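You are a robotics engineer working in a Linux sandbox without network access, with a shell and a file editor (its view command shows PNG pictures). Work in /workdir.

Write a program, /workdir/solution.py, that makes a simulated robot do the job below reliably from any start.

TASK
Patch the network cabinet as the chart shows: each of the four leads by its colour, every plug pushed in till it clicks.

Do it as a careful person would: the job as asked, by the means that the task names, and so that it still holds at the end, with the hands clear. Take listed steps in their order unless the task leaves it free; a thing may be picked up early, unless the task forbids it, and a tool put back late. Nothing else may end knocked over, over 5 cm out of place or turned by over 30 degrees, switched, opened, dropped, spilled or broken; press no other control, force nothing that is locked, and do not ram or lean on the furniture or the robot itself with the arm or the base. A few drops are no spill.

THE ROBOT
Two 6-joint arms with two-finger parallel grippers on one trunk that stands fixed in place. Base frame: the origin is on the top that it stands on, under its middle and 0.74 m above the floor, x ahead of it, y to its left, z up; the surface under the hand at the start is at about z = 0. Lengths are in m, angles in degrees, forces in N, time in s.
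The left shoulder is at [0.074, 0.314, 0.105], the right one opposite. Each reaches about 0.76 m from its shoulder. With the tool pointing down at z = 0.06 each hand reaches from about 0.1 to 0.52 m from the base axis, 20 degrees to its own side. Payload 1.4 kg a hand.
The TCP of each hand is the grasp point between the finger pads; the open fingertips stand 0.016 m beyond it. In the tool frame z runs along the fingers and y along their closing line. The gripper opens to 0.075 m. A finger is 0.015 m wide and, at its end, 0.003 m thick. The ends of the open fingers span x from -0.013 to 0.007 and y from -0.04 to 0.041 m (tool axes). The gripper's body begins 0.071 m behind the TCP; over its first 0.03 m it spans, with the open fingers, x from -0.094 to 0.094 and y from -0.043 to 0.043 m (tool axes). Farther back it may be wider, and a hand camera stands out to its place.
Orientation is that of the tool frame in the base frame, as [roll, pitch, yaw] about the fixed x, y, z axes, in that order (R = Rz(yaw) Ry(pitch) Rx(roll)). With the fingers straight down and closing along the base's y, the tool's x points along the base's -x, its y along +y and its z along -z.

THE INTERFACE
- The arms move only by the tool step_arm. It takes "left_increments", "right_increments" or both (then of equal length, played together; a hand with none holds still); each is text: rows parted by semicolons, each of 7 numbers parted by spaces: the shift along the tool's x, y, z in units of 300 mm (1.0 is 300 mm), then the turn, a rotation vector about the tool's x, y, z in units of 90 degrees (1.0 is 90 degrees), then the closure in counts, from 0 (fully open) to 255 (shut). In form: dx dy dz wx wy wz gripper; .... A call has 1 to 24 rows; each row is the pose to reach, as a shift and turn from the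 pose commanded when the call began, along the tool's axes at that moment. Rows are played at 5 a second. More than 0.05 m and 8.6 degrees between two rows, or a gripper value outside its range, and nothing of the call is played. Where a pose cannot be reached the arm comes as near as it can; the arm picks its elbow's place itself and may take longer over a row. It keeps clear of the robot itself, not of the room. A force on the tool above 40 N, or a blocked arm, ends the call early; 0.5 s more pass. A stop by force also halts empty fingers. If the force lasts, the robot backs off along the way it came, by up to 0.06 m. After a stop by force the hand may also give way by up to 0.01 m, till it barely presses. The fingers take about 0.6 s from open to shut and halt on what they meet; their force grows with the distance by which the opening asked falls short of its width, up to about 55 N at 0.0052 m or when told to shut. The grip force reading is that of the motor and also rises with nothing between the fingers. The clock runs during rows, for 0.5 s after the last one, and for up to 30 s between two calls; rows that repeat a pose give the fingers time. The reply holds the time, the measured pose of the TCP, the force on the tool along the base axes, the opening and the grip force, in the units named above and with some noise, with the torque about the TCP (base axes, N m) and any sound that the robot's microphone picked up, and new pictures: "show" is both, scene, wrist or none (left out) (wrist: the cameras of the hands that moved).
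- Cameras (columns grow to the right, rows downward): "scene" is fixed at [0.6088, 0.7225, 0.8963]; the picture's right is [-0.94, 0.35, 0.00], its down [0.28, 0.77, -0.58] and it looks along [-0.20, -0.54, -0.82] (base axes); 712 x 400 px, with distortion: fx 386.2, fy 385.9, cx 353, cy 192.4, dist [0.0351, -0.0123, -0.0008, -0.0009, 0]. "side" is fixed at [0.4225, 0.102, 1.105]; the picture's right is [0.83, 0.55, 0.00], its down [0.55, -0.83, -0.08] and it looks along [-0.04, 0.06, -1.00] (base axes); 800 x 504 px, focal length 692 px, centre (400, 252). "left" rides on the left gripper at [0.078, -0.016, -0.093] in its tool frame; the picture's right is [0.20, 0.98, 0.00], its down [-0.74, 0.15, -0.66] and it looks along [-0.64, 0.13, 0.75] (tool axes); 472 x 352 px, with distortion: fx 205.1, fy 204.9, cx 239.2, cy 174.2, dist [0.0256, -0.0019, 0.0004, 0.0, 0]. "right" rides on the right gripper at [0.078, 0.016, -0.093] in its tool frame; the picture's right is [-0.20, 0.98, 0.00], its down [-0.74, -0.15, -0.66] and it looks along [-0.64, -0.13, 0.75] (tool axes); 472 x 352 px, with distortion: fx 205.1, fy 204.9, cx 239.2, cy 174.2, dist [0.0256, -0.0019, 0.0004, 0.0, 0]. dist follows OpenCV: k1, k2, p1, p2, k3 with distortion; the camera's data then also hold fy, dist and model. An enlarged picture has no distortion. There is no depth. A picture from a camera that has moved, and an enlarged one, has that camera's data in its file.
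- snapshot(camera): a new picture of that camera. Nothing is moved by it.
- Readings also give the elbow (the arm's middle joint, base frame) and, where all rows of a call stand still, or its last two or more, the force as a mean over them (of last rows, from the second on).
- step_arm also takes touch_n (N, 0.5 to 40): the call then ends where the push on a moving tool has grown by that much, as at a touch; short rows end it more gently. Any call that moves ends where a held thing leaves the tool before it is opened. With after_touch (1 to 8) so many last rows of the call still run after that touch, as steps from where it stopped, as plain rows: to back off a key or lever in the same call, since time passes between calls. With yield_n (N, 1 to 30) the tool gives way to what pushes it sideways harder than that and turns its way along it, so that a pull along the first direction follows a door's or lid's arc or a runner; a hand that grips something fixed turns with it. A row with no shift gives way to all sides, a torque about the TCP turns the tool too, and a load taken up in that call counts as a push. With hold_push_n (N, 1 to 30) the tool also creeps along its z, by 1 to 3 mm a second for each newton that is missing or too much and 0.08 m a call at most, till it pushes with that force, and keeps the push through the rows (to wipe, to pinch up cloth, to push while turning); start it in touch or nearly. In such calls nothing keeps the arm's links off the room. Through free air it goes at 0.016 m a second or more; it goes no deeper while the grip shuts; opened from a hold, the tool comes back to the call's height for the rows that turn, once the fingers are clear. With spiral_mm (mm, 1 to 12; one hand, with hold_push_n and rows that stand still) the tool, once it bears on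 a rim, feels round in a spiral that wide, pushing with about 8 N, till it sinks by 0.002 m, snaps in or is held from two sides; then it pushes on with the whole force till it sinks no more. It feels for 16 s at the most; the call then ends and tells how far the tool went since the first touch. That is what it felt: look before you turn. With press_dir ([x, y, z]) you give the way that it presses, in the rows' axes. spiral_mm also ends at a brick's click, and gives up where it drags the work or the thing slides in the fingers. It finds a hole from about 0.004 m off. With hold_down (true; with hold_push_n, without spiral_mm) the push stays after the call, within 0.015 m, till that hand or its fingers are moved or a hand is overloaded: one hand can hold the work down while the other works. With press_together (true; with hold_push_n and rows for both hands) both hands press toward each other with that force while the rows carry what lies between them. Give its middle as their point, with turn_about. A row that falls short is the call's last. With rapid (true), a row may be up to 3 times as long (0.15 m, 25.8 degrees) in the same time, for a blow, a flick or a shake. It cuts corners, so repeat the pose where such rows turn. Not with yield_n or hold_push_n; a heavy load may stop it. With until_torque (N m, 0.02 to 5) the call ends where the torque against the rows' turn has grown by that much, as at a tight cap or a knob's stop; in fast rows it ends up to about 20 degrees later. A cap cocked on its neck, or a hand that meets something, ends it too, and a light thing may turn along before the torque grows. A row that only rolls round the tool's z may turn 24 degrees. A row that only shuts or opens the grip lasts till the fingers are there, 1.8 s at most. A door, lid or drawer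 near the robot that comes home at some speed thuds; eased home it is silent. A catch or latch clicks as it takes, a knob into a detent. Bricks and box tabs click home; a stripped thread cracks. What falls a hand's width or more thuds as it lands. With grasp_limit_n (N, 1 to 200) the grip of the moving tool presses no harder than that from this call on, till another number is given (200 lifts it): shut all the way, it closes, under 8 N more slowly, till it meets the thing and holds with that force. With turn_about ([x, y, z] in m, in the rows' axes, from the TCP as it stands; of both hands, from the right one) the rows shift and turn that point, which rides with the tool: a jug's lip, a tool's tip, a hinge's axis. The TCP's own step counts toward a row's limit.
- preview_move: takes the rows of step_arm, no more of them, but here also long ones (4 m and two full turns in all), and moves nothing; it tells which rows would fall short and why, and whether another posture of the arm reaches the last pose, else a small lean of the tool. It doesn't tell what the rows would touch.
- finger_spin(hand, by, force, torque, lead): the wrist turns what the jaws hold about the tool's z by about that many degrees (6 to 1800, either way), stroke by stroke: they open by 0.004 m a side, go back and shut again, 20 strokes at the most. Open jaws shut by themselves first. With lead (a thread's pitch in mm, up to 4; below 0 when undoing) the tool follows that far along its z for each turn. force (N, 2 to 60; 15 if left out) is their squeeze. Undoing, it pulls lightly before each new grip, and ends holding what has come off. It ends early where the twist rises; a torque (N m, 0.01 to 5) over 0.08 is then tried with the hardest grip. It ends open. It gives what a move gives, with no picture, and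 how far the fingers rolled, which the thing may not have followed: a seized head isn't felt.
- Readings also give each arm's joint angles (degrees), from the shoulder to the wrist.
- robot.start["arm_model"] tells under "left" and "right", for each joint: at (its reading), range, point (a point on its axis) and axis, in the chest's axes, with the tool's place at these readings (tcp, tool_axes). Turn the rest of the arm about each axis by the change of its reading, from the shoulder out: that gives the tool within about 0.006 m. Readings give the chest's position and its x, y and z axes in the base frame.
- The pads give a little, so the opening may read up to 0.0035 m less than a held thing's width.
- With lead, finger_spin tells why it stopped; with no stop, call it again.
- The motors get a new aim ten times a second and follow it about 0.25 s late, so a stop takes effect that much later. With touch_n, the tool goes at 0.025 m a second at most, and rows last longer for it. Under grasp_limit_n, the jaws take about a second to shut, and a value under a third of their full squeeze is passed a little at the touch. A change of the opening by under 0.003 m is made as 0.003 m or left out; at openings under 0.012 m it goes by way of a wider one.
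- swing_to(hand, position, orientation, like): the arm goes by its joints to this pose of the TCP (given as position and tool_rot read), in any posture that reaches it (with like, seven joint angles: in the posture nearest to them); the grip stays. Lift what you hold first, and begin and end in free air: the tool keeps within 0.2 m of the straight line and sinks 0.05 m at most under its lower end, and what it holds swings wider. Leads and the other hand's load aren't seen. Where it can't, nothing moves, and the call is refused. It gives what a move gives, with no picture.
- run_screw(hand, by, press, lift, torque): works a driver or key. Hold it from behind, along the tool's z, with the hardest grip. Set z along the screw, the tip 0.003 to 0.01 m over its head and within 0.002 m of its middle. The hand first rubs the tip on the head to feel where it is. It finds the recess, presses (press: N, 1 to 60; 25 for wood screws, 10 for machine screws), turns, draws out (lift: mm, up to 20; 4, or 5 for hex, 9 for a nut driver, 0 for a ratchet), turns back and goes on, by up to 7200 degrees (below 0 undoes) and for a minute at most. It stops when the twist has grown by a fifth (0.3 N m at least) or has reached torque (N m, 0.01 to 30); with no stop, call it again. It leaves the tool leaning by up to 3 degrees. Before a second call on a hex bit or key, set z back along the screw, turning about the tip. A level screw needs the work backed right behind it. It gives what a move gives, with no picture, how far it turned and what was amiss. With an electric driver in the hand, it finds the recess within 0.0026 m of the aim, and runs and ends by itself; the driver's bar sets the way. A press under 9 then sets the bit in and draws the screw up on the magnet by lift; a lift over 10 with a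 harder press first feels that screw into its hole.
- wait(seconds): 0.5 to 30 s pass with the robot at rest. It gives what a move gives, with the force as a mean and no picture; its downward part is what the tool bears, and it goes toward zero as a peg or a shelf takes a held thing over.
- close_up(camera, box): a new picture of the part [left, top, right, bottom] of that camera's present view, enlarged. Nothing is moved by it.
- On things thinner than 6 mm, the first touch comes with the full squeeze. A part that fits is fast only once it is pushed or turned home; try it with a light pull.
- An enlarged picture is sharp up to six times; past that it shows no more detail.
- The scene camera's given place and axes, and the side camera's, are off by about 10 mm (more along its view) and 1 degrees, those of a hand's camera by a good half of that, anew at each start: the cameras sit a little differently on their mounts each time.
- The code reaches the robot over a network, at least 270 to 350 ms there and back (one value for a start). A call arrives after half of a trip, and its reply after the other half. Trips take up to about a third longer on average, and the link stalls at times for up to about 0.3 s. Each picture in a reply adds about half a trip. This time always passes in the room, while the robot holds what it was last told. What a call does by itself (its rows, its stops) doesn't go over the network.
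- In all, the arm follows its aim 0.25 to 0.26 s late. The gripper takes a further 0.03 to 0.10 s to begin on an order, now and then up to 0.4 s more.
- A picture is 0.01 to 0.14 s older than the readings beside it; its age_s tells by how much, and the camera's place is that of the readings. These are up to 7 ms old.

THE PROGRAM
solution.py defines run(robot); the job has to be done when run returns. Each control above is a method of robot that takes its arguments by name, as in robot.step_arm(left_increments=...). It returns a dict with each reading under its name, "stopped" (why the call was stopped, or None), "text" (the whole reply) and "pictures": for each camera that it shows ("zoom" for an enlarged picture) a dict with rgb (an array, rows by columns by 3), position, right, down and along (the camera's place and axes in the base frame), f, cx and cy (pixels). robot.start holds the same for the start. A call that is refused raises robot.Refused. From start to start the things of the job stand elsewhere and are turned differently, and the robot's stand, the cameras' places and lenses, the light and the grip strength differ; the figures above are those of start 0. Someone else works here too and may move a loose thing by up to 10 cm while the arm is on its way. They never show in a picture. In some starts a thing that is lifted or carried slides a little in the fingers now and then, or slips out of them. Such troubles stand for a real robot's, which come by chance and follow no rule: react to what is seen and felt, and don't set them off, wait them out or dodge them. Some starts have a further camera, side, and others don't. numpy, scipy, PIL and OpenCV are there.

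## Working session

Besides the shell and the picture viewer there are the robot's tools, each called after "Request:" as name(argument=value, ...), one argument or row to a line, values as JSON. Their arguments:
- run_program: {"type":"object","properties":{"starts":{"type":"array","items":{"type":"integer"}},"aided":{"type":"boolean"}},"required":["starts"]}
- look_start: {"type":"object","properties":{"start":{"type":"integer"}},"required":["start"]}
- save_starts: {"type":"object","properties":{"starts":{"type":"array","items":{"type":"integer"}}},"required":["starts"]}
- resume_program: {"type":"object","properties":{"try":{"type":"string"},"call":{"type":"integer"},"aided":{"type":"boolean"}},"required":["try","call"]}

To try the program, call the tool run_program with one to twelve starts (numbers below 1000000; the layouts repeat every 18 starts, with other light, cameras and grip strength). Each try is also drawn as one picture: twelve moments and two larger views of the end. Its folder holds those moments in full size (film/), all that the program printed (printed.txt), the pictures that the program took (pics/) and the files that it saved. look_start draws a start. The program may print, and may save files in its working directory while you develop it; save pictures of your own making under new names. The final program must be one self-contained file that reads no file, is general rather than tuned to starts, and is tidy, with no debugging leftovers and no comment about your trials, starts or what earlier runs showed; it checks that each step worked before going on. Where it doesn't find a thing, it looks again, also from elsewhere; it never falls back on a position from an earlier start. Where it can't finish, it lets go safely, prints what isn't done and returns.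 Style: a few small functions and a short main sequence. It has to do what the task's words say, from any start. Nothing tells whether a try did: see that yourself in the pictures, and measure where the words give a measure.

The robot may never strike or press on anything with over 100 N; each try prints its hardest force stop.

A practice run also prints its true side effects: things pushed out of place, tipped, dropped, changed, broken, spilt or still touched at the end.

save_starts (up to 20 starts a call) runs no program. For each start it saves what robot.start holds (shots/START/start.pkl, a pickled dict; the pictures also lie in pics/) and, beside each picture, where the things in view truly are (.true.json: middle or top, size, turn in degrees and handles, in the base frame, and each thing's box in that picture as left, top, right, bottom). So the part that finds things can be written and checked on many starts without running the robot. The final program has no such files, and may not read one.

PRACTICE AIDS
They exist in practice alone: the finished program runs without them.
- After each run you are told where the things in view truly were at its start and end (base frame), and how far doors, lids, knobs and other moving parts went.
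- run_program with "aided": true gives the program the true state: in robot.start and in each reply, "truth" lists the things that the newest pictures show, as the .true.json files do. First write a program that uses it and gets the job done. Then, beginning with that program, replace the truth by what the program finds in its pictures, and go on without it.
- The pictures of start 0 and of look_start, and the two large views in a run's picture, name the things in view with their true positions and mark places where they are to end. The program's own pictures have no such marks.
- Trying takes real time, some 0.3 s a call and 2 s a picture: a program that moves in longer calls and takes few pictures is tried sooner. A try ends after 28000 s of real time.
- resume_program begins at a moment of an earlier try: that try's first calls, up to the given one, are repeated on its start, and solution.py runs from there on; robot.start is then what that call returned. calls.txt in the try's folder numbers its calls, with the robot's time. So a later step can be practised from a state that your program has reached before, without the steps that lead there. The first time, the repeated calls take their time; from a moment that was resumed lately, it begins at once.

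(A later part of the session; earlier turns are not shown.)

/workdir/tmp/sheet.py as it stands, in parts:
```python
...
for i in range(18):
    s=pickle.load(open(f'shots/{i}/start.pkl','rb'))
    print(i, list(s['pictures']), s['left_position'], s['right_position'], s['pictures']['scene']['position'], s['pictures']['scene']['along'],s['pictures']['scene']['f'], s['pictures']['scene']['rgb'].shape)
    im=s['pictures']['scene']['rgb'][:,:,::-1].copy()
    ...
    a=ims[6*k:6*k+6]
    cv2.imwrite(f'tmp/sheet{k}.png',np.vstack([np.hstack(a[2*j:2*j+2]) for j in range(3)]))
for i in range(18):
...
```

View /workdir/tmp/sheet0.png

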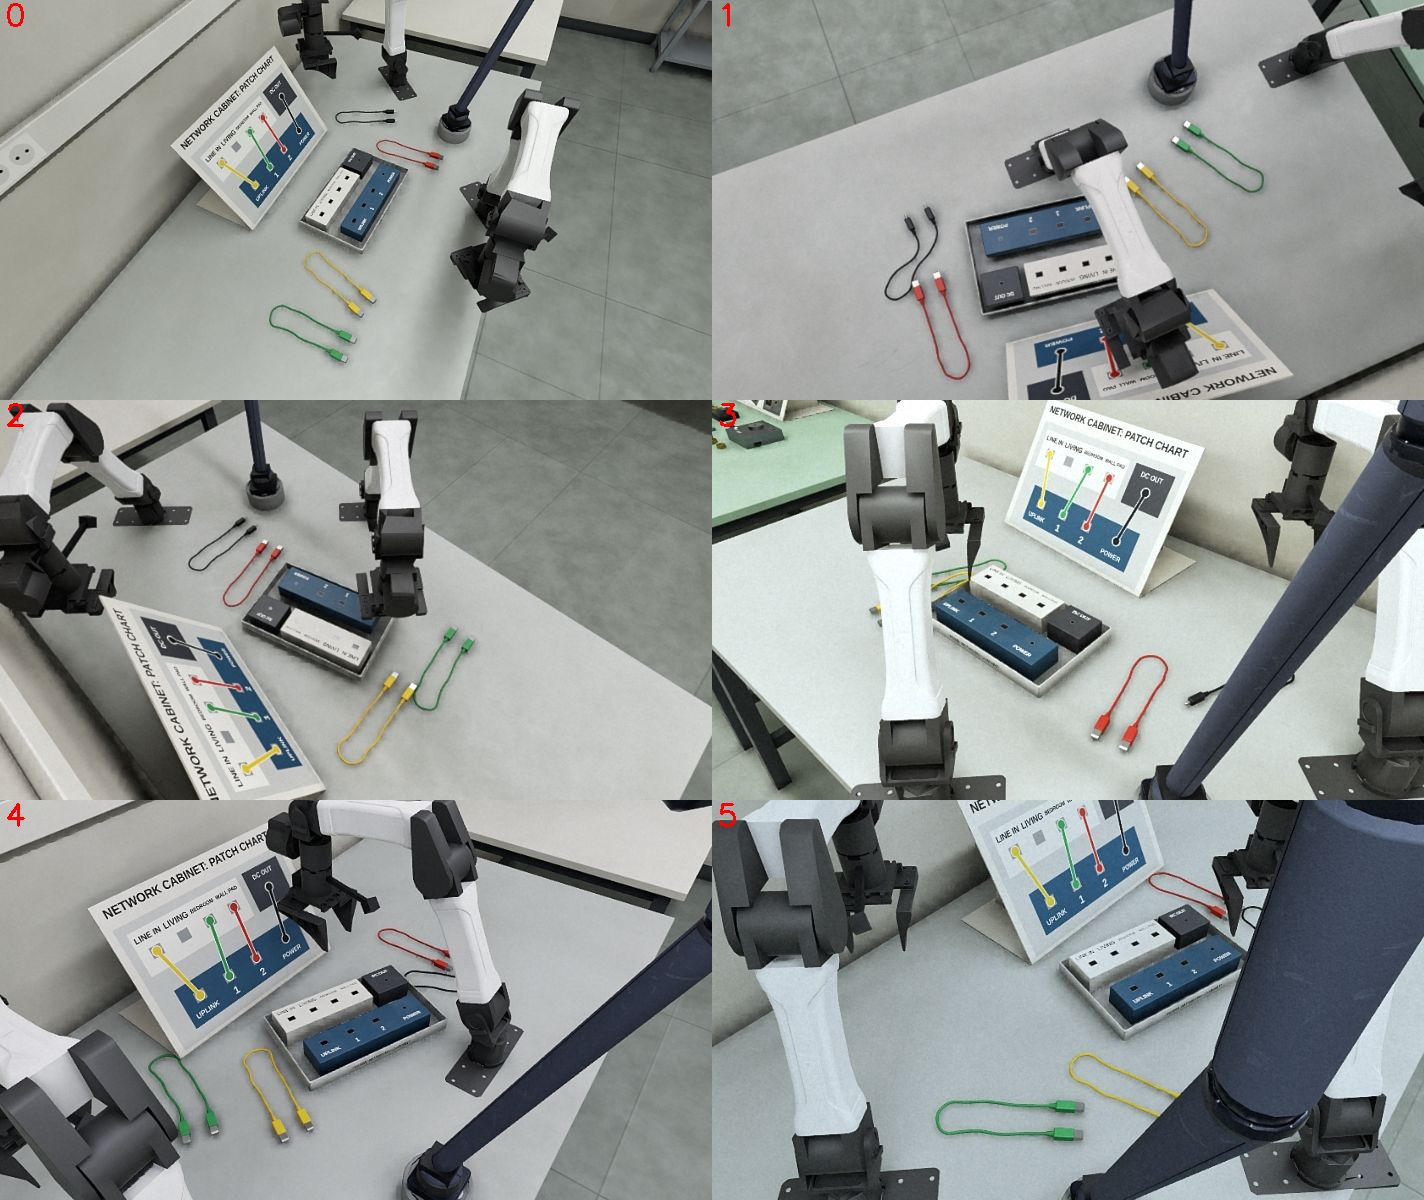

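View /workdir/tmp/sheet1.png

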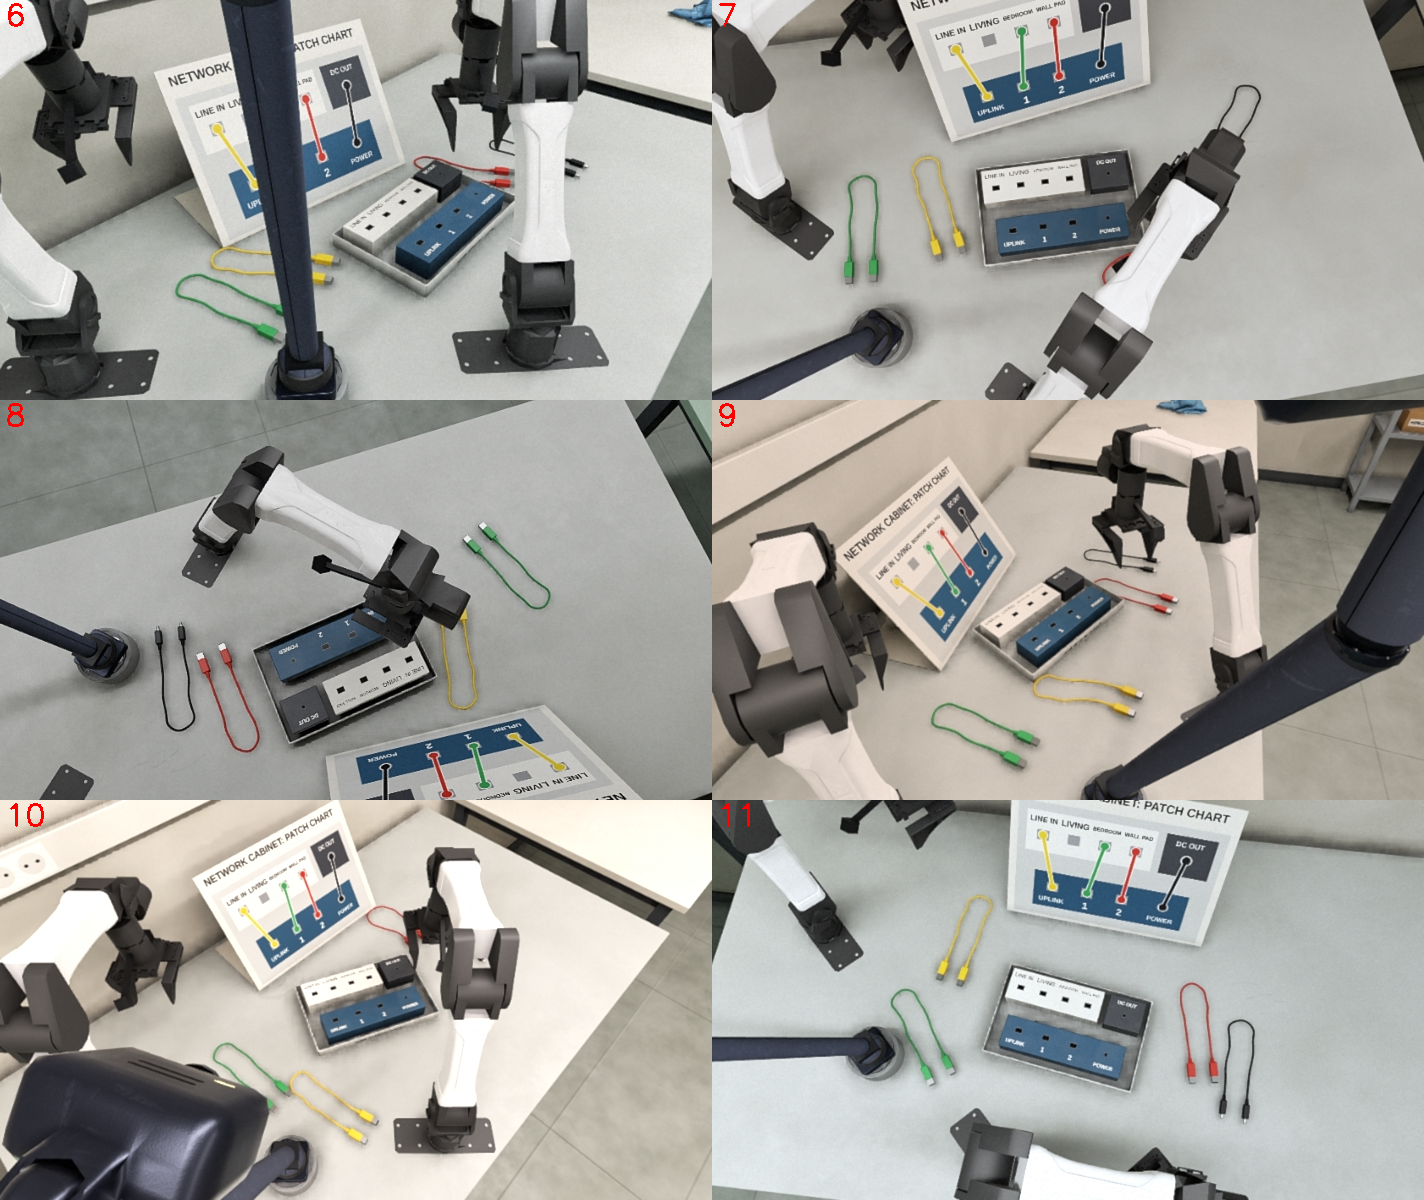

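View /workdir/tmp/sheet2.png

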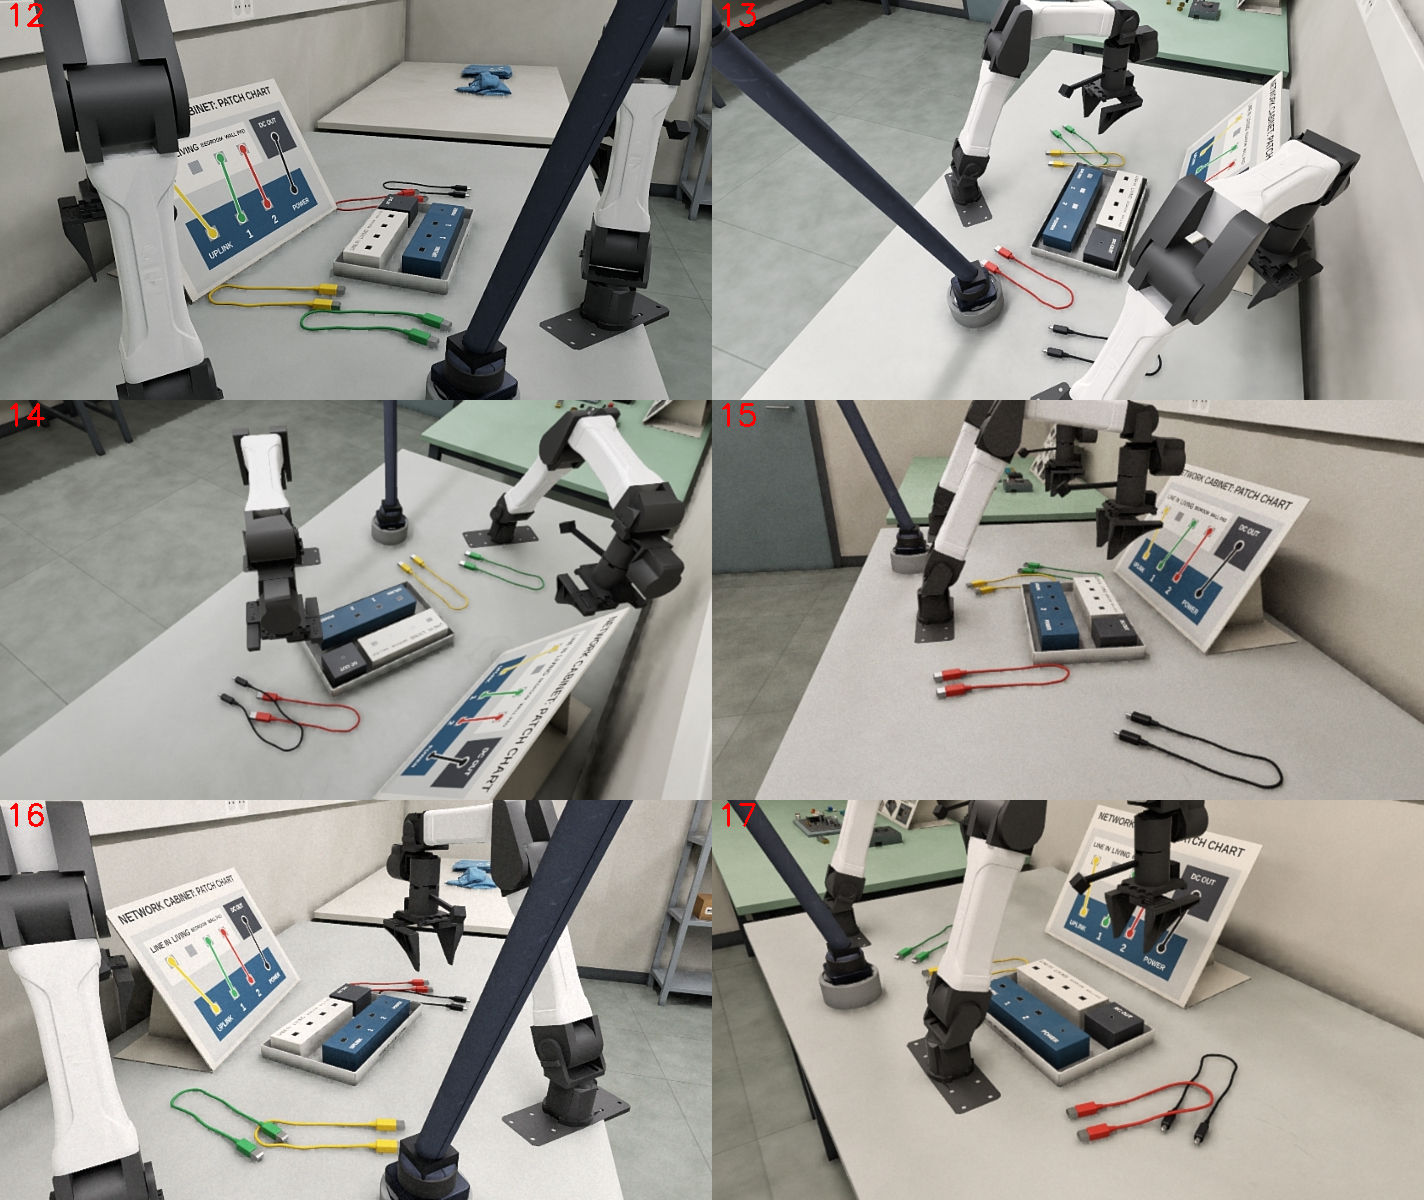

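```bash
cd /workdir; cat > tmp/sheet2.py <<'E'
import pickle, numpy as np, cv2, json
ims=[]
for i in range(18):
    s=pickle.load(open(f'shots/{i}/start.pkl','rb'))
    p=s['pictures']['side']
    print(i, p['position'], p['along'],p['f'], p['rgb'].shape, s['pictures']['left']['f'],s['pictures']['left']['rgb'].shape)
    im=p['rgb'][:,:,::-1].copy()
    cv2.putText(im,str(i),(5,25),0,1,(0,0,255),2)
    ims.append(im)
for k in range(3):
    a=ims[6*k:6*k+6]
    cv2.imwrite(f'tmp/sheet{k}.png',np.vstack([np.hstack(a[2*j:2*j+2]) for j in range(3)]))
E
python3 tmp/sheet2.py
```

```text
0 [0.4225 0.102  1.105 ] [-0.0427  0.0647 -0.997 ] 692.4 (504, 800, 3) 205.1 (352, 472, 3)
1 [-0.2212 -1.0241  0.4839] [ 0.5296  0.7236 -0.4427] 632.3 (504, 800, 3) 205.1 (352, 472, 3)
2 [0.1919 0.2727 1.0095] [ 0.2497 -0.1222 -0.9606] 639.5 (504, 800, 3) 205.1 (352, 472, 3)
3 [0.91   0.7986 0.4271] [-0.5559 -0.7377 -0.3831] 689.7 (504, 800, 3) 205.1 (352, 472, 3)
4 [ 0.1776 -0.8987  0.6175] [ 0.1074  0.7876 -0.6067] 546.0 (504, 800, 3) 205.1 (352, 472, 3)
5 [ 0.9834 -0.5495  0.6948] [-0.655   0.3517 -0.6687] 558.6 (504, 800, 3) 205.1 (352, 472, 3)
6 [ 0.3644 -1.0451  0.4165] [-0.0355  0.9097 -0.4137] 692.4 (504, 800, 3) 205.1 (352, 472, 3)
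7 [-0.4509 -0.1005  0.4556] [ 0.912   0.0165 -0.4099] 623.8 (504, 800, 3) 205.1 (352, 472, 3)
8 [0.9356 0.8938 0.3548] [-0.5604 -0.7624 -0.3235] 692.4 (504, 800, 3) 205.1 (352, 472, 3)
9 [ 0.8995 -0.3767  0.8318] [-0.5769  0.1977 -0.7925] 540.7 (504, 800, 3) 205.1 (352, 472, 3)
10 [ 0.9311 -0.4079  0.8294] [-0.6138  0.1899 -0.7663] 554.5 (504, 800, 3) 205.1 (352, 472, 3)
11 [ 0.6748 -1.0102  0.452 ] [-0.3132  0.8629 -0.3965] 629.4 (504, 800, 3) 205.1 (352, 472, 3)
12 [ 0.13   -0.2534  1.0681] [ 0.2298  0.1252 -0.9651] 692.4 (504, 800, 3) 205.1 (352, 472, 3)
13 [0.5172 0.933  0.3246] [-0.1629 -0.9412 -0.2961] 692.4 (504, 800, 3) 205.1 (352, 472, 3)
14 [-0.173   0.1092  0.8433] [ 0.562  -0.2111 -0.7998] 504.5 (504, 800, 3) 205.1 (352, 472, 3)
15 [ 0.2146 -1.1706  1.1749] [ 0.0573  0.5875 -0.8072] 688.1 (504, 800, 3) 205.1 (352, 472, 3)
16 [ 0.981  -0.3092  0.8051] [-0.6549  0.1028 -0.7487] 584.8 (504, 800, 3) 205.1 (352, 472, 3)
17 [-0.349   0.512   0.4436] [ 0.6718 -0.6358 -0.38  ] 686.8 (504, 800, 3) 205.1 (352, 472, 3)
```

View /workdir/tmp/sheet0.png

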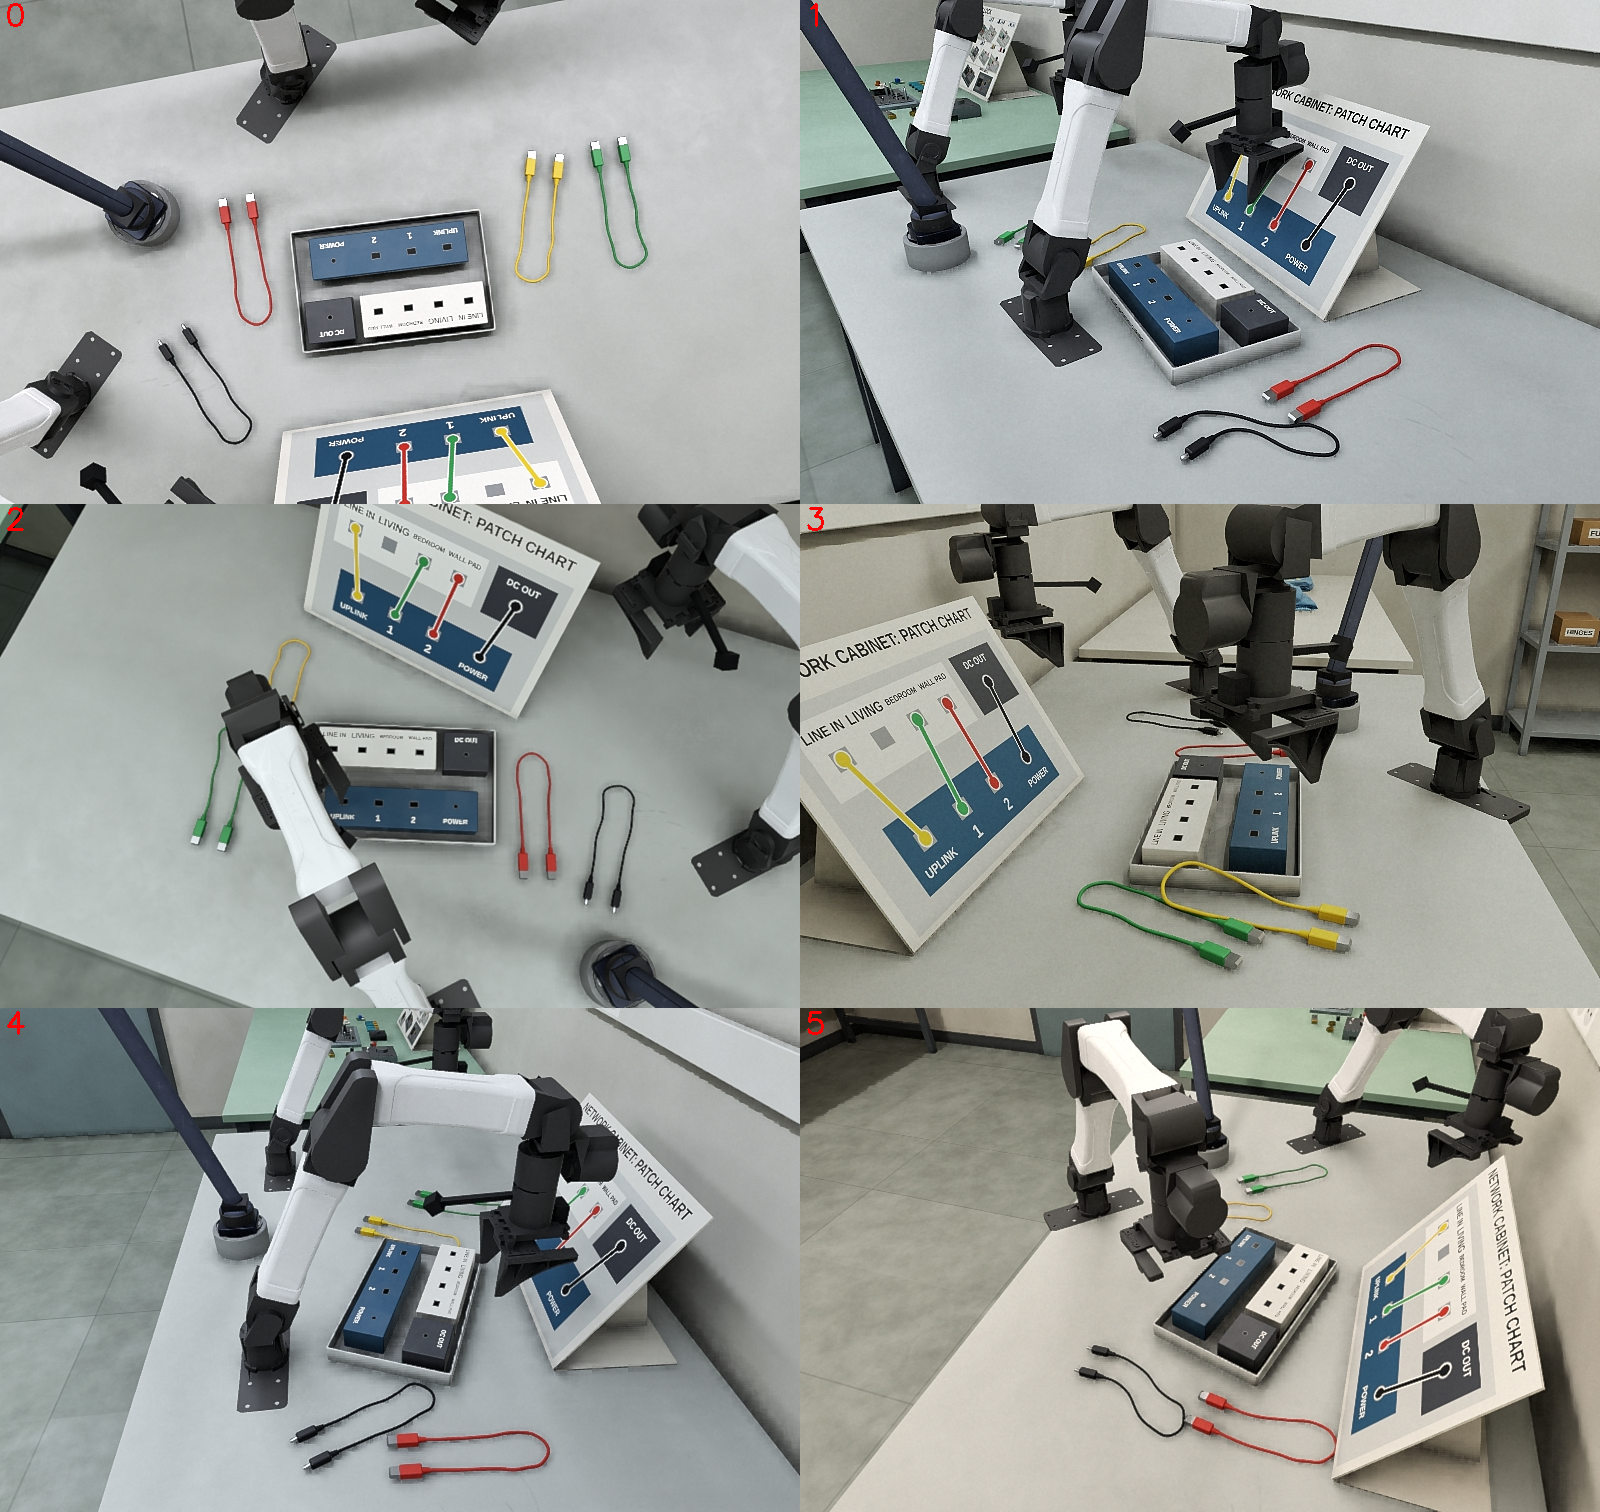

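View /workdir/tmp/sheet2.png

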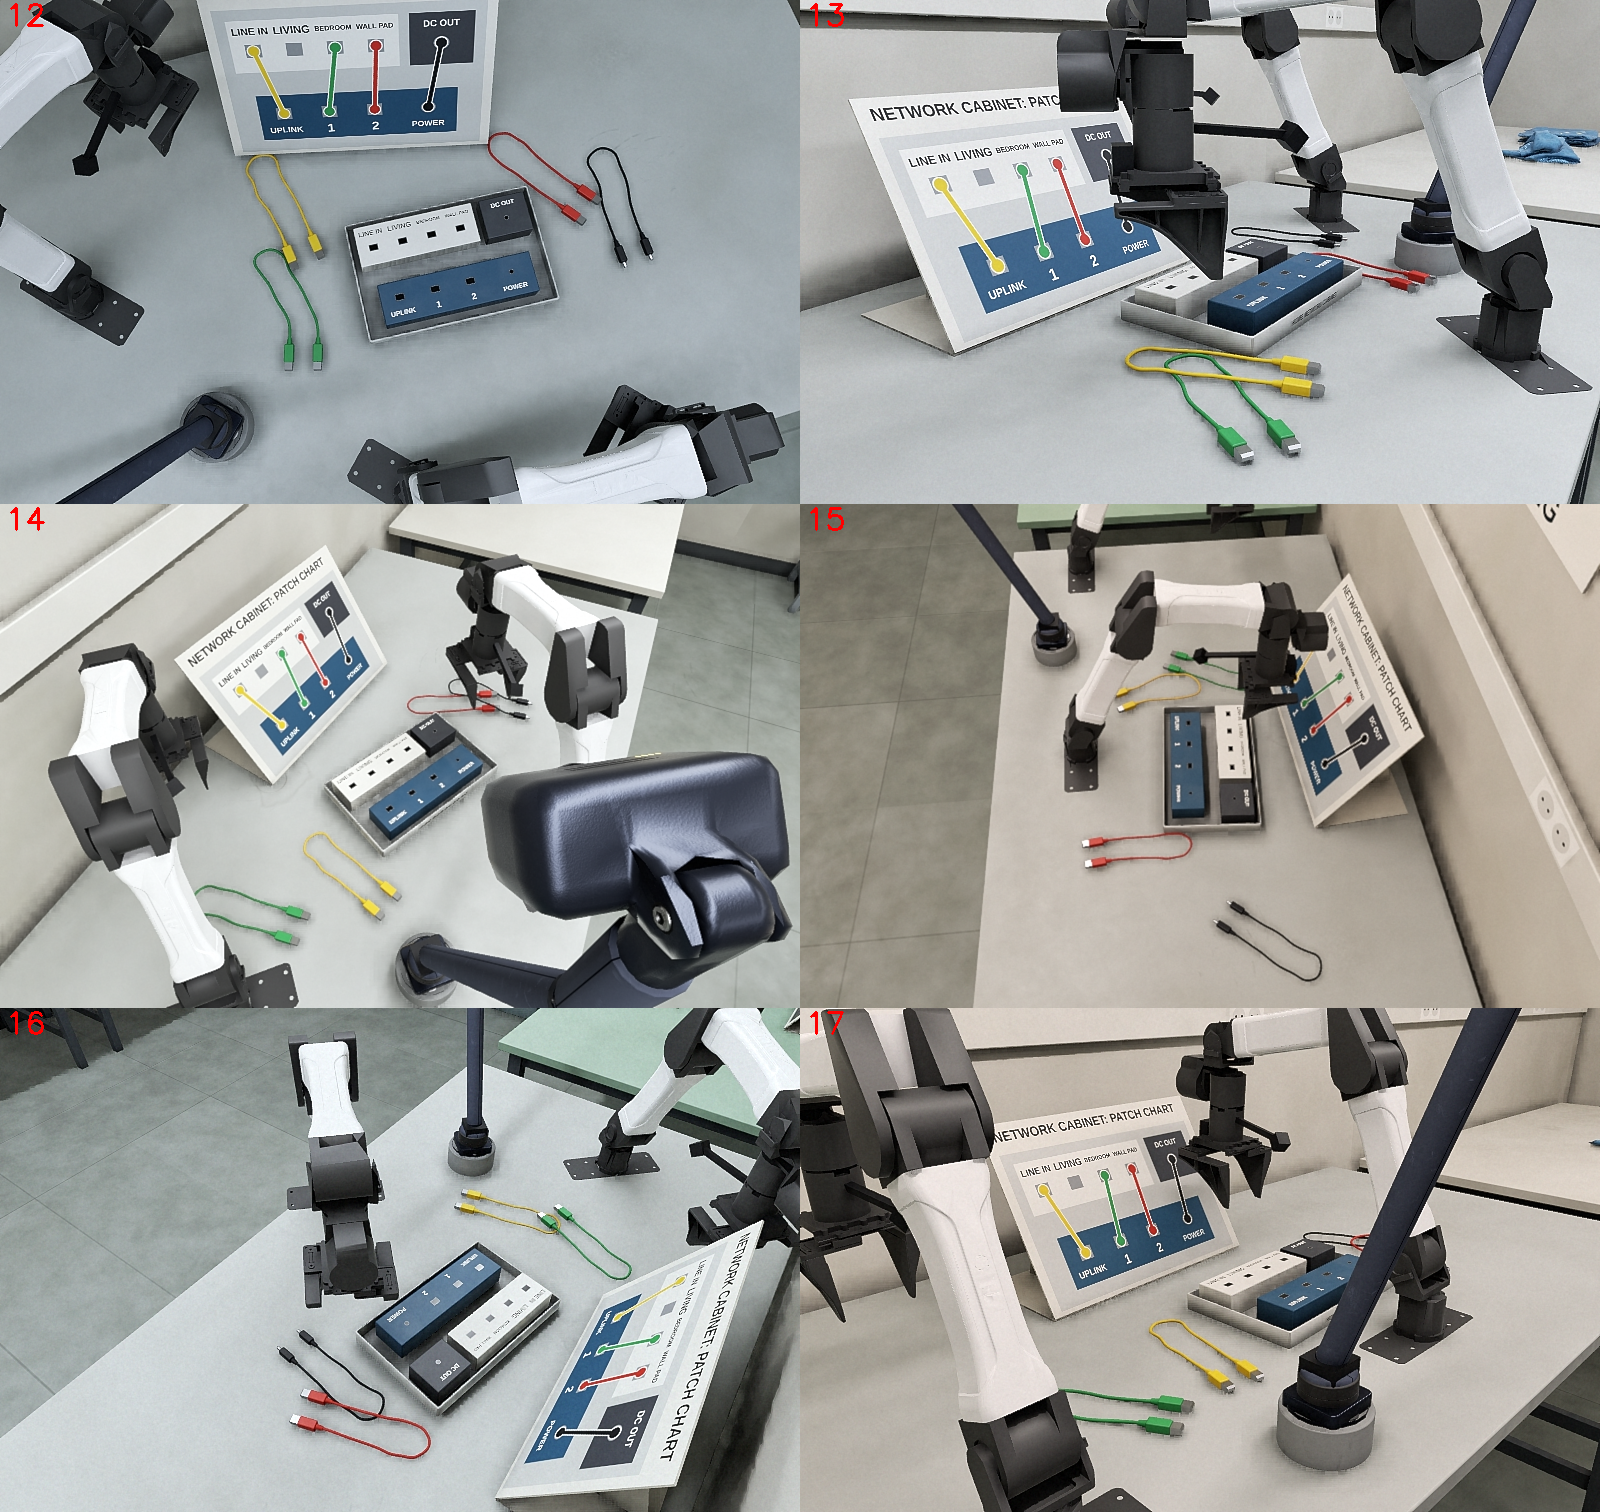

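```bash
cd /workdir; cat > tmp/kin0.py <<'E'
import pickle, numpy as np
from scipy.spatial.transform import Rotation as Ro
from scipy.optimize import least_squares
D=[]
for i in range(18):
    s=pickle.load(open(f'shots/{i}/start.pkl','rb'))
    for h in('left','right'):
        m=s['arm_model'][h]
        D.append((h,m,s[h+'_position'],s[h+'_tool_rot'],s['chest position']))
    print(i,s['chest position'],s['chest axes'],s['arm_model']['left']['point'][0],s['arm_model']['right']['point'][0],s['arm_model']['left']['at'],s['arm_model']['right']['at'])
# undo the joints to the zero pose
for h,m,p,r,c in D[:6]:
    P=np.array(m['point']);A=np.array(m['axis']);tcp=np.array(m['tcp']);T=np.array(m['tool_axes']).T
    q=np.radians(m['at'])-np.radians([0,0,0,90,0,90,0])
    for j in range(7):
        if j==2: continue
        R=Ro.from_rotvec(-q[j]*A[j]/np.linalg.norm(A[j])).as_matrix()
        for k in range(j+1,7):
            P[k]=P[j]+R@(P[k]-P[j]);A[k]=R@A[k]
        tcp=P[j]+R@(tcp-P[j]);T=R@T
    print(h);print(np.round(np.hstack([P,A]),4));print(np.round(tcp,4));print(np.round(T,3))
E
python3 tmp/kin0.py
cat > solution.py <<'E'
import numpy as np
def run(robot):
    robot.close_up(camera='side', box=[510,135,650,223])
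    robot.close_up(camera='side', box=[150,180,290,268])
    robot.close_up(camera='side', box=[140,310,240,373])
    robot.close_up(camera='side', box=[280,205,510,360])
    robot.close_up(camera='side', box=[360,225,493,309])
    robot.close_up(camera='side', box=[295,240,428,340])
    r=robot.close_up(camera='left', box=[120,80,360,260])
    print({k:(v if k!='rgb' else v.shape) for k,v in r['pictures']['zoom'].items()}, list(r))
    print(r['text'])
    r=robot.close_up(camera='left', box=[0,0,472,352])
    print({k:(v if k!='rgb' else v.shape) for k,v in r['pictures']['zoom'].items()})
    r=robot.close_up(camera='left', box=[150,100,250,130])
    print({k:(v if k!='rgb' else v.shape) for k,v in r['pictures']['zoom'].items()})
    r=robot.close_up(camera='side', box=[0,0,800,504])
    print({k:(v if k!='rgb' else v.shape) for k,v in r['pictures']['zoom'].items()})
    r=robot.preview_move(left_increments='0 0 -0.2 0 0 0 0; 0 0 -2 0 0 0 0')
    print(r)
    import os
    print(os.getcwd(), os.listdir('.'), os.cpu_count(), dir(robot))
E
```

```text
0 [-0.0, -0.0, 0.1051] [[1.0, 0.0, 0.0], [0.0, 1.0, 0.0], [0.0, 0.0, 1.0]] [0.06, 0.3, -0.0409] [0.06, -0.3, -0.0409] [-46.23, 4.1, 0.0, 99.02, 76.58, 90.5, -45.83] [0.33, 4.06, 0.0, 99.16, 76.79, 89.62, -0.34]
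1 [0.0001, 0.0, 0.1051] [[1.0, 0.0, 0.0], [0.0, 1.0, 0.0], [0.0, 0.0, 1.0]] [0.06, 0.3, -0.0409] [0.06, -0.3, -0.0409] [0.26, 24.91, 0.0, 71.8, 83.08, 89.57, 0.47] [0.21, 25.23, 0.0, 72.55, 82.7, 89.76, 0.56]
2 [-0.0001, 0.0, 0.1049] [[1.0, 0.0, 0.0], [0.0, 1.0, 0.0], [0.0, 0.0, 1.0]] [0.06, 0.3, -0.0409] [0.06, -0.3, -0.0409] [0.12, 24.54, 0.0, 78.22, 76.89, 89.47, 0.39] [0.22, 24.73, 0.0, 72.95, 82.03, 89.66, 0.57]
3 [-0.0001, -0.0002, 0.105] [[1.0, 0.0, 0.0], [0.0, 1.0, 0.0], [0.0, 0.0, 1.0]] [0.06, 0.3, -0.0409] [0.06, -0.3, -0.0409] [0.25, 24.8, 0.0, 72.77, 82.21, 89.78, 0.54] [0.2, 24.76, 0.0, 72.91, 81.86, 89.67, -0.35]
4 [0.0, 0.0001, 0.105] [[1.0, 0.0, 0.0], [0.0, 1.0, 0.0], [0.0, 0.0, 1.0]] [0.06, 0.3, -0.0409] [0.06, -0.3, -0.0409] [0.27, 24.91, 0.0, 72.54, 82.28, 89.72, 0.49] [0.24, 24.82, 0.0, 72.83, 82.15, 89.75, 0.49]
5 [-0.0002, -0.0001, 0.1051] [[1.0, 0.0, 0.0], [0.0, 1.0, 0.0], [0.0, 0.0, 1.0]] [0.06, 0.3, -0.0409] [0.06, -0.3, -0.0409] [0.25, 24.97, 0.0, 71.83, 83.06, 89.73, 0.55] [0.24, 24.85, 0.0, 72.79, 82.06, 89.71, 0.54]
6 [0.0002, 0.0001, 0.1049] [[1.0, 0.0, 0.0], [0.0, 1.0, 0.0], [0.0, 0.0, 1.0]] [0.06, 0.3, -0.0409] [0.06, -0.3, -0.0409] [0.42, -20.93, 0.0, 110.72, 61.44, 89.88, 0.59] [0.25, 24.78, 0.0, 72.94, 81.92, 89.81, 0.52]
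7 [-0.0, 0.0001, 0.105] [[1.0, 0.0, 0.0], [0.0, 1.0, 0.0], [0.0, 0.0, 1.0]] [0.06, 0.3, -0.0409] [0.06, -0.3, -0.0409] [0.13, 24.73, 0.0, 74.52, 80.47, 89.65, -0.08] [0.24, 24.78, 0.0, 72.71, 82.57, 89.64, 0.5]
8 [-0.0001, 0.0001, 0.1049] [[1.0, 0.0, 0.0], [0.0, 1.0, 0.0], [0.0, 0.0, 1.0]] [0.06, 0.3, -0.0409] [0.06, -0.3, -0.0409] [0.22, 24.55, 0.0, 74.8, 80.32, 89.75, 0.51] [12.11, 24.43, 0.0, 73.38, 81.86, 89.66, 11.86]
9 [0.0001, -0.0002, 0.1051] [[1.0, 0.0, 0.0], [0.0, 1.0, 0.0], [0.0, 0.0, 1.0]] [0.06, 0.3, -0.0409] [0.06, -0.3, -0.0409] [0.31, 4.01, 0.0, 98.95, 76.67, 89.71, 0.5] [0.25, 24.84, 0.0, 72.76, 82.1, 89.7, 0.5]
10 [-0.0001, -0.0001, 0.1051] [[1.0, 0.0, 0.0], [0.0, 1.0, 0.0], [0.0, 0.0, 1.0]] [0.06, 0.3, -0.0409] [0.06, -0.3, -0.0409] [0.34, 4.05, 0.0, 98.65, 77.18, 89.73, 0.55] [0.27, 24.88, 0.0, 72.55, 82.67, 89.73, 0.74]
11 [0.0002, -0.0, 0.1049] [[1.0, 0.0, 0.0], [0.0, 1.0, 0.0], [0.0, 0.0, 1.0]] [0.06, 0.3, -0.0409] [0.06, -0.3, -0.0409] [0.32, 4.18, 0.0, 96.58, 79.41, 89.75, 0.58] [-51.49, 3.01, 0.0, 100.1, 77.0, 90.43, -51.21]
12 [0.0, -0.0, 0.105] [[1.0, 0.0, 0.0], [0.0, 1.0, 0.0], [0.0, 0.0, 1.0]] [0.06, 0.3, -0.0409] [0.06, -0.3, -0.0409] [0.29, 4.06, 0.0, 98.92, 76.97, 89.79, 0.52] [-46.88, 3.99, 0.0, 99.12, 76.8, 90.43, -46.65]
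13 [0.0001, -0.0001, 0.105] [[1.0, 0.0, 0.0], [0.0, 1.0, 0.0], [0.0, 0.0, 1.0]] [0.06, 0.3, -0.0409] [0.06, -0.3, -0.0409] [0.29, 24.73, 0.0, 73.57, 81.47, 89.72, 0.58] [12.14, 24.51, 0.0, 73.3, 82.0, 89.8, 11.9]
14 [0.0001, -0.0001, 0.1049] [[1.0, 0.0, 0.0], [0.0, 1.0, 0.0], [0.0, 0.0, 1.0]] [0.06, 0.3, -0.0409] [0.06, -0.3, -0.0409] [0.25, 24.62, 0.0, 75.48, 79.57, 89.65, 0.54] [0.22, 24.74, 0.0, 72.93, 82.06, 89.73, 0.53]
15 [0.0001, 0.0, 0.1051] [[1.0, 0.0, 0.0], [0.0, 1.0, 0.0], [0.0, 0.0, 1.0]] [0.06, 0.3, -0.0409] [0.06, -0.3, -0.0409] [0.29, 24.78, 0.0, 73.42, 81.45, 89.67, 0.44] [0.27, 24.84, 0.0, 72.8, 82.12, 89.74, 0.47]
16 [-0.0001, 0.0001, 0.1049] [[1.0, 0.0, 0.0], [0.0, 1.0, 0.0], [0.0, 0.0, 1.0]] [0.06, 0.3, -0.0409] [0.06, -0.3, -0.0409] [0.21, 24.8, 0.0, 73.33, 81.68, 90.05, 0.52] [0.24, 24.76, 0.0, 72.93, 81.9, 89.64, 0.53]
17 [-0.0001, -0.0, 0.105] [[1.0, 0.0, 0.0], [0.0, 1.0, 0.0], [0.0, 0.0, 1.0]] [0.06, 0.3, -0.0409] [0.06, -0.3, -0.0409] [0.24, 24.96, 0.0, 72.16, 82.8, 89.66, 0.5] [0.19, 24.82, 0.0, 72.57, 82.53, 89.75, 0.53]
left
[[ 6.000e-02  3.000e-01 -4.090e-02  0.000e+00  0.000e+00 -1.000e+00]
 [ 8.000e-02  2.999e-01 -0.000e+00  0.000e+00  1.000e+00  0.000e+00]
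 [ 8.000e-02  2.999e-01 -0.000e+00  0.000e+00  0.000e+00  0.000e+00]
 [ 8.000e-02  3.000e-01  2.641e-01  0.000e+00  1.000e+00 -0.000e+00]
 [ 3.250e-01  3.000e-01  3.240e-01  0.000e+00  1.000e+00 -0.000e+00]
 [ 3.990e-01  3.000e-01  3.635e-01  2.000e-04 -0.000e+00  1.000e+00]
 [ 4.343e-01  3.000e-01  3.239e-01 -1.000e+00  1.000e-04  2.000e-04]]
[0.5653 0.3    0.2799]
[[-0.  0.  1.]
 [-0.  1. -0.]
 [-1. -0. -0.]]
right
[[ 6.000e-02 -3.000e-01 -4.090e-02  0.000e+00  0.000e+00  1.000e+00]
 [ 8.000e-02 -3.000e-01 -0.000e+00 -0.000e+00  1.000e+00  0.000e+00]
 [ 8.000e-02 -3.000e-01 -0.000e+00  0.000e+00  0.000e+00  0.000e+00]
 [ 8.000e-02 -3.000e-01  2.641e-01 -0.000e+00  1.000e+00 -0.000e+00]
 [ 3.250e-01 -3.000e-01  3.241e-01 -0.000e+00  1.000e+00 -0.000e+00]
 [ 3.990e-01 -3.000e-01  3.636e-01 -0.000e+00 -0.000e+00 -1.000e+00]
 [ 4.343e-01 -3.000e-01  3.241e-01  1.000e+00  1.000e-04  0.000e+00]]
[ 0.5653 -0.3     0.2801]
[[ 0. -0.  1.]
 [ 0.  1.  0.]
 [-1.  0.  0.]]
left
[[ 6.000e-02  3.000e-01 -4.090e-02  0.000e+00  0.000e+00 -1.000e+00]
 [ 8.000e-02  3.000e-01  0.000e+00  1.000e-04  1.000e+00  0.000e+00]
 [ 8.000e-02  3.000e-01  0.000e+00  0.000e+00  0.000e+00  0.000e+00]
 [ 8.000e-02  3.000e-01  2.641e-01  1.000e-04  1.000e+00  0.000e+00]
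 [ 3.249e-01  2.999e-01  3.241e-01  1.000e-04  1.000e+00  0.000e+00]
 [ 3.990e-01  3.000e-01  3.636e-01 -0.000e+00  0.000e+00  1.000e+00]
 [ 4.342e-01  3.000e-01  3.241e-01 -1.000e+00  0.000e+00 -1.000e-04]]
[0.5653 0.3    0.2801]
[[ 0.  0.  1.]
 [-0.  1. -0.]
 [-1. -0.  0.]]
right
[[ 6.000e-02 -3.000e-01 -4.090e-02  0.000e+00  0.000e+00  1.000e+00]
 [ 8.000e-02 -3.000e-01  0.000e+00  1.000e-04  1.000e+00  0.000e+00]
 [ 8.000e-02 -3.000e-01  0.000e+00  0.000e+00  0.000e+00  0.000e+00]
 [ 8.000e-02 -3.000e-01  2.640e-01  1.000e-04  1.000e+00  0.000e+00]
 [ 3.250e-01 -3.000e-01  3.240e-01  1.000e-04  1.000e+00 -0.000e+00]
 [ 3.990e-01 -3.000e-01  3.635e-01  1.000e-04 -0.000e+00 -1.000e+00]
 [ 4.343e-01 -3.000e-01  3.240e-01  1.000e+00 -0.000e+00  1.000e-04]]
[ 0.5653 -0.3     0.28  ]
[[ 0.  0.  1.]
 [ 0.  1. -0.]
 [-1. -0.  0.]]
left
[[ 0.06    0.3    -0.0409  0.      0.     -1.    ]
 [ 0.08    0.2999  0.      0.      1.      0.    ]
 [ 0.08    0.2999  0.      0.      0.      0.    ]
 [ 0.0799  0.3     0.264   0.      1.      0.    ]
 [ 0.3249  0.3     0.324   0.      1.      0.    ]
 [ 0.399   0.3     0.3636  0.     -0.      1.    ]
 [ 0.4342  0.3     0.3241 -1.      0.     -0.    ]]
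[0.5652 0.2999 0.2801]
[[ 0.  0.  1.]
 [ 0.  1. -0.]
 [-1.  0.  0.]]
right
[[ 6.000e-02 -3.000e-01 -4.090e-02  0.000e+00  0.000e+00  1.000e+00]
 [ 8.000e-02 -3.000e-01  0.000e+00 -1.000e-04  1.000e+00  0.000e+00]
 [ 8.000e-02 -3.000e-01  0.000e+00  0.000e+00  0.000e+00  0.000e+00]
 [ 8.000e-02 -3.000e-01  2.640e-01 -1.000e-04  1.000e+00  0.000e+00]
 [ 3.249e-01 -3.000e-01  3.241e-01 -1.000e-04  1.000e+00 -0.000e+00]
 [ 3.989e-01 -3.000e-01  3.636e-01  0.000e+00  0.000e+00 -1.000e+00]
 [ 4.342e-01 -3.000e-01  3.241e-01  1.000e+00  0.000e+00  1.000e-04]]
[ 0.5653 -0.3     0.2802]
[[ 0.  0.  1.]
 [ 0.  1.  0.]
 [-1. -0.  0.]]
```

Request:
run_program(
  starts=[0],
)

```text
start 0: the program ran to its end; ended at 5 s after 11 calls; force stops 0; side effects: none; picture: runs/002_start0/film.png
truly, at the start (base frame, m): yellow lead middle [0.531, 0.318, 0.003]; yellow plug middle [0.501, 0.425, 0.006], turned -153.0 degrees; yellow plug middle [0.462, 0.405, 0.006], turned -153.0 degrees; green lead middle [0.632, 0.413, 0.003]; green plug middle [0.574, 0.507, 0.006], turned -137.0 degrees; green plug middle [0.542, 0.476, 0.006], turned -137.0 degrees; red lead middle [0.192, 0.008, 0.003]; red plug middle [0.133, 0.101, 0.006], turned -136.0 degrees; red plug middle [0.101, 0.07, 0.006], turned -136.0 degrees; black lead middle [0.257, -0.179, 0.003]; black plug middle [0.167, -0.119, 0.006], turned -112.0 degrees; black plug middle [0.15, -0.16, 0.006], turned -112.0 degrees; patch chart middle [0.591, -0.086, 0.133], turned -137.0 degrees; network cabinet middle [0.381, 0.13, 0.021], turned -139.0 degrees
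truly, at the end (base frame, m): yellow lead middle [0.531, 0.318, 0.003]; yellow plug middle [0.501, 0.425, 0.006], turned -153.0 degrees; yellow plug middle [0.462, 0.405, 0.006], turned -153.0 degrees; green lead middle [0.632, 0.413, 0.003]; green plug middle [0.574, 0.507, 0.006], turned -137.0 degrees; green plug middle [0.542, 0.476, 0.006], turned -137.0 degrees; red lead middle [0.192, 0.008, 0.003]; red plug middle [0.133, 0.101, 0.006], turned -136.0 degrees; red plug middle [0.101, 0.07, 0.006], turned -136.0 degrees; black lead middle [0.257, -0.179, 0.003]; black plug middle [0.167, -0.119, 0.006], turned -112.0 degrees; black plug middle [0.15, -0.16, 0.006], turned -112.0 degrees; patch chart middle [0.591, -0.086, 0.133], turned -137.0 degrees; network cabinet middle [0.381, 0.13, 0.021], turned -139.0 degrees
{'position': array([0.1396, 0.4938, 0.2255]), 'right': array([-0.2087,  0.9779,  0.0099]), 'down': array([0.7395, 0.1511, 0.656 ]), 'along': array([ 0.6401,  0.1442, -0.7547]), 'f': 401.1, 'cx': 234.4, 'cy': 183.5, 'age_s': 0.108, 'rgb': (351, 472, 3)} ['stopped', 'text', '1.96 times; it has an f, cx and cy of its own', 'pictures']
1.96 times; it has an f, cx and cy of its own
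{'position': array([0.1396, 0.4938, 0.2255]), 'right': array([-0.2087,  0.9779,  0.0099]), 'down': array([0.7395, 0.1511, 0.656 ]), 'along': array([ 0.6401,  0.1442, -0.7547]), 'f': 207.7, 'cx': 238.9, 'cy': 173.7, 'age_s': 0.11, 'rgb': (351, 472, 3)}
{'position': array([0.1396, 0.4938, 0.2255]), 'right': array([-0.2087,  0.9779,  0.0099]), 'down': array([0.7395, 0.1511, 0.656 ]), 'along': array([ 0.6401,  0.1442, -0.7547]), 'f': 973.3, 'cx': 420.8, 'cy': 455.5, 'age_s': 0.122, 'rgb': (351, 472, 3)}
{'position': array([0.4225, 0.102 , 1.105 ]), 'right': array([0.8348, 0.5505, 0.    ]), 'down': array([ 0.5489, -0.8323, -0.0776]), 'along': array([-0.0427,  0.0647, -0.997 ]), 'f': 692.4, 'cx': 400.0, 'cy': 252.0, 'age_s': 0.107, 'rgb': (504, 800, 3)}
{'stopped': None, 'text': 'left hand would fall short: row 1, 2 (row 1: joint 4 at its end (1 is at the shoulder); short by 0.011 m and 0.0 degrees; no clear posture reaches the last pose from here)', 'left hand would fall short': 'row 1, 2 (row 1: joint 4 at its end (1 is at the shoulder); short by 0.011 m and 0.0 degrees; no clear posture reaches the last pose from here)', 'pictures': {}}
/workdir/runs/002_start0 ['.link', 'solution.py', 'printed.txt', 'pics'] 2 ['Refused', '__class__', '__copy__', '__deepcopy__', '__delattr__', '__dict__', '__dir__', '__doc__', '__eq__', '__firstlineno__', '__format__', '__ge__', '__getattr__', '__getattribute__', '__getstate__', '__gt__', '__hash__', '__init__', '__init_subclass__', '__le__', '__lt__', '__module__', '__ne__', '__new__', '__reduce__', '__reduce_ex__', '__repr__', '__setattr__', '__sizeof__', '__static_attributes__', '__str__', '__subclasshook__', '__weakref__', '_answer', '_n', 'start']
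```

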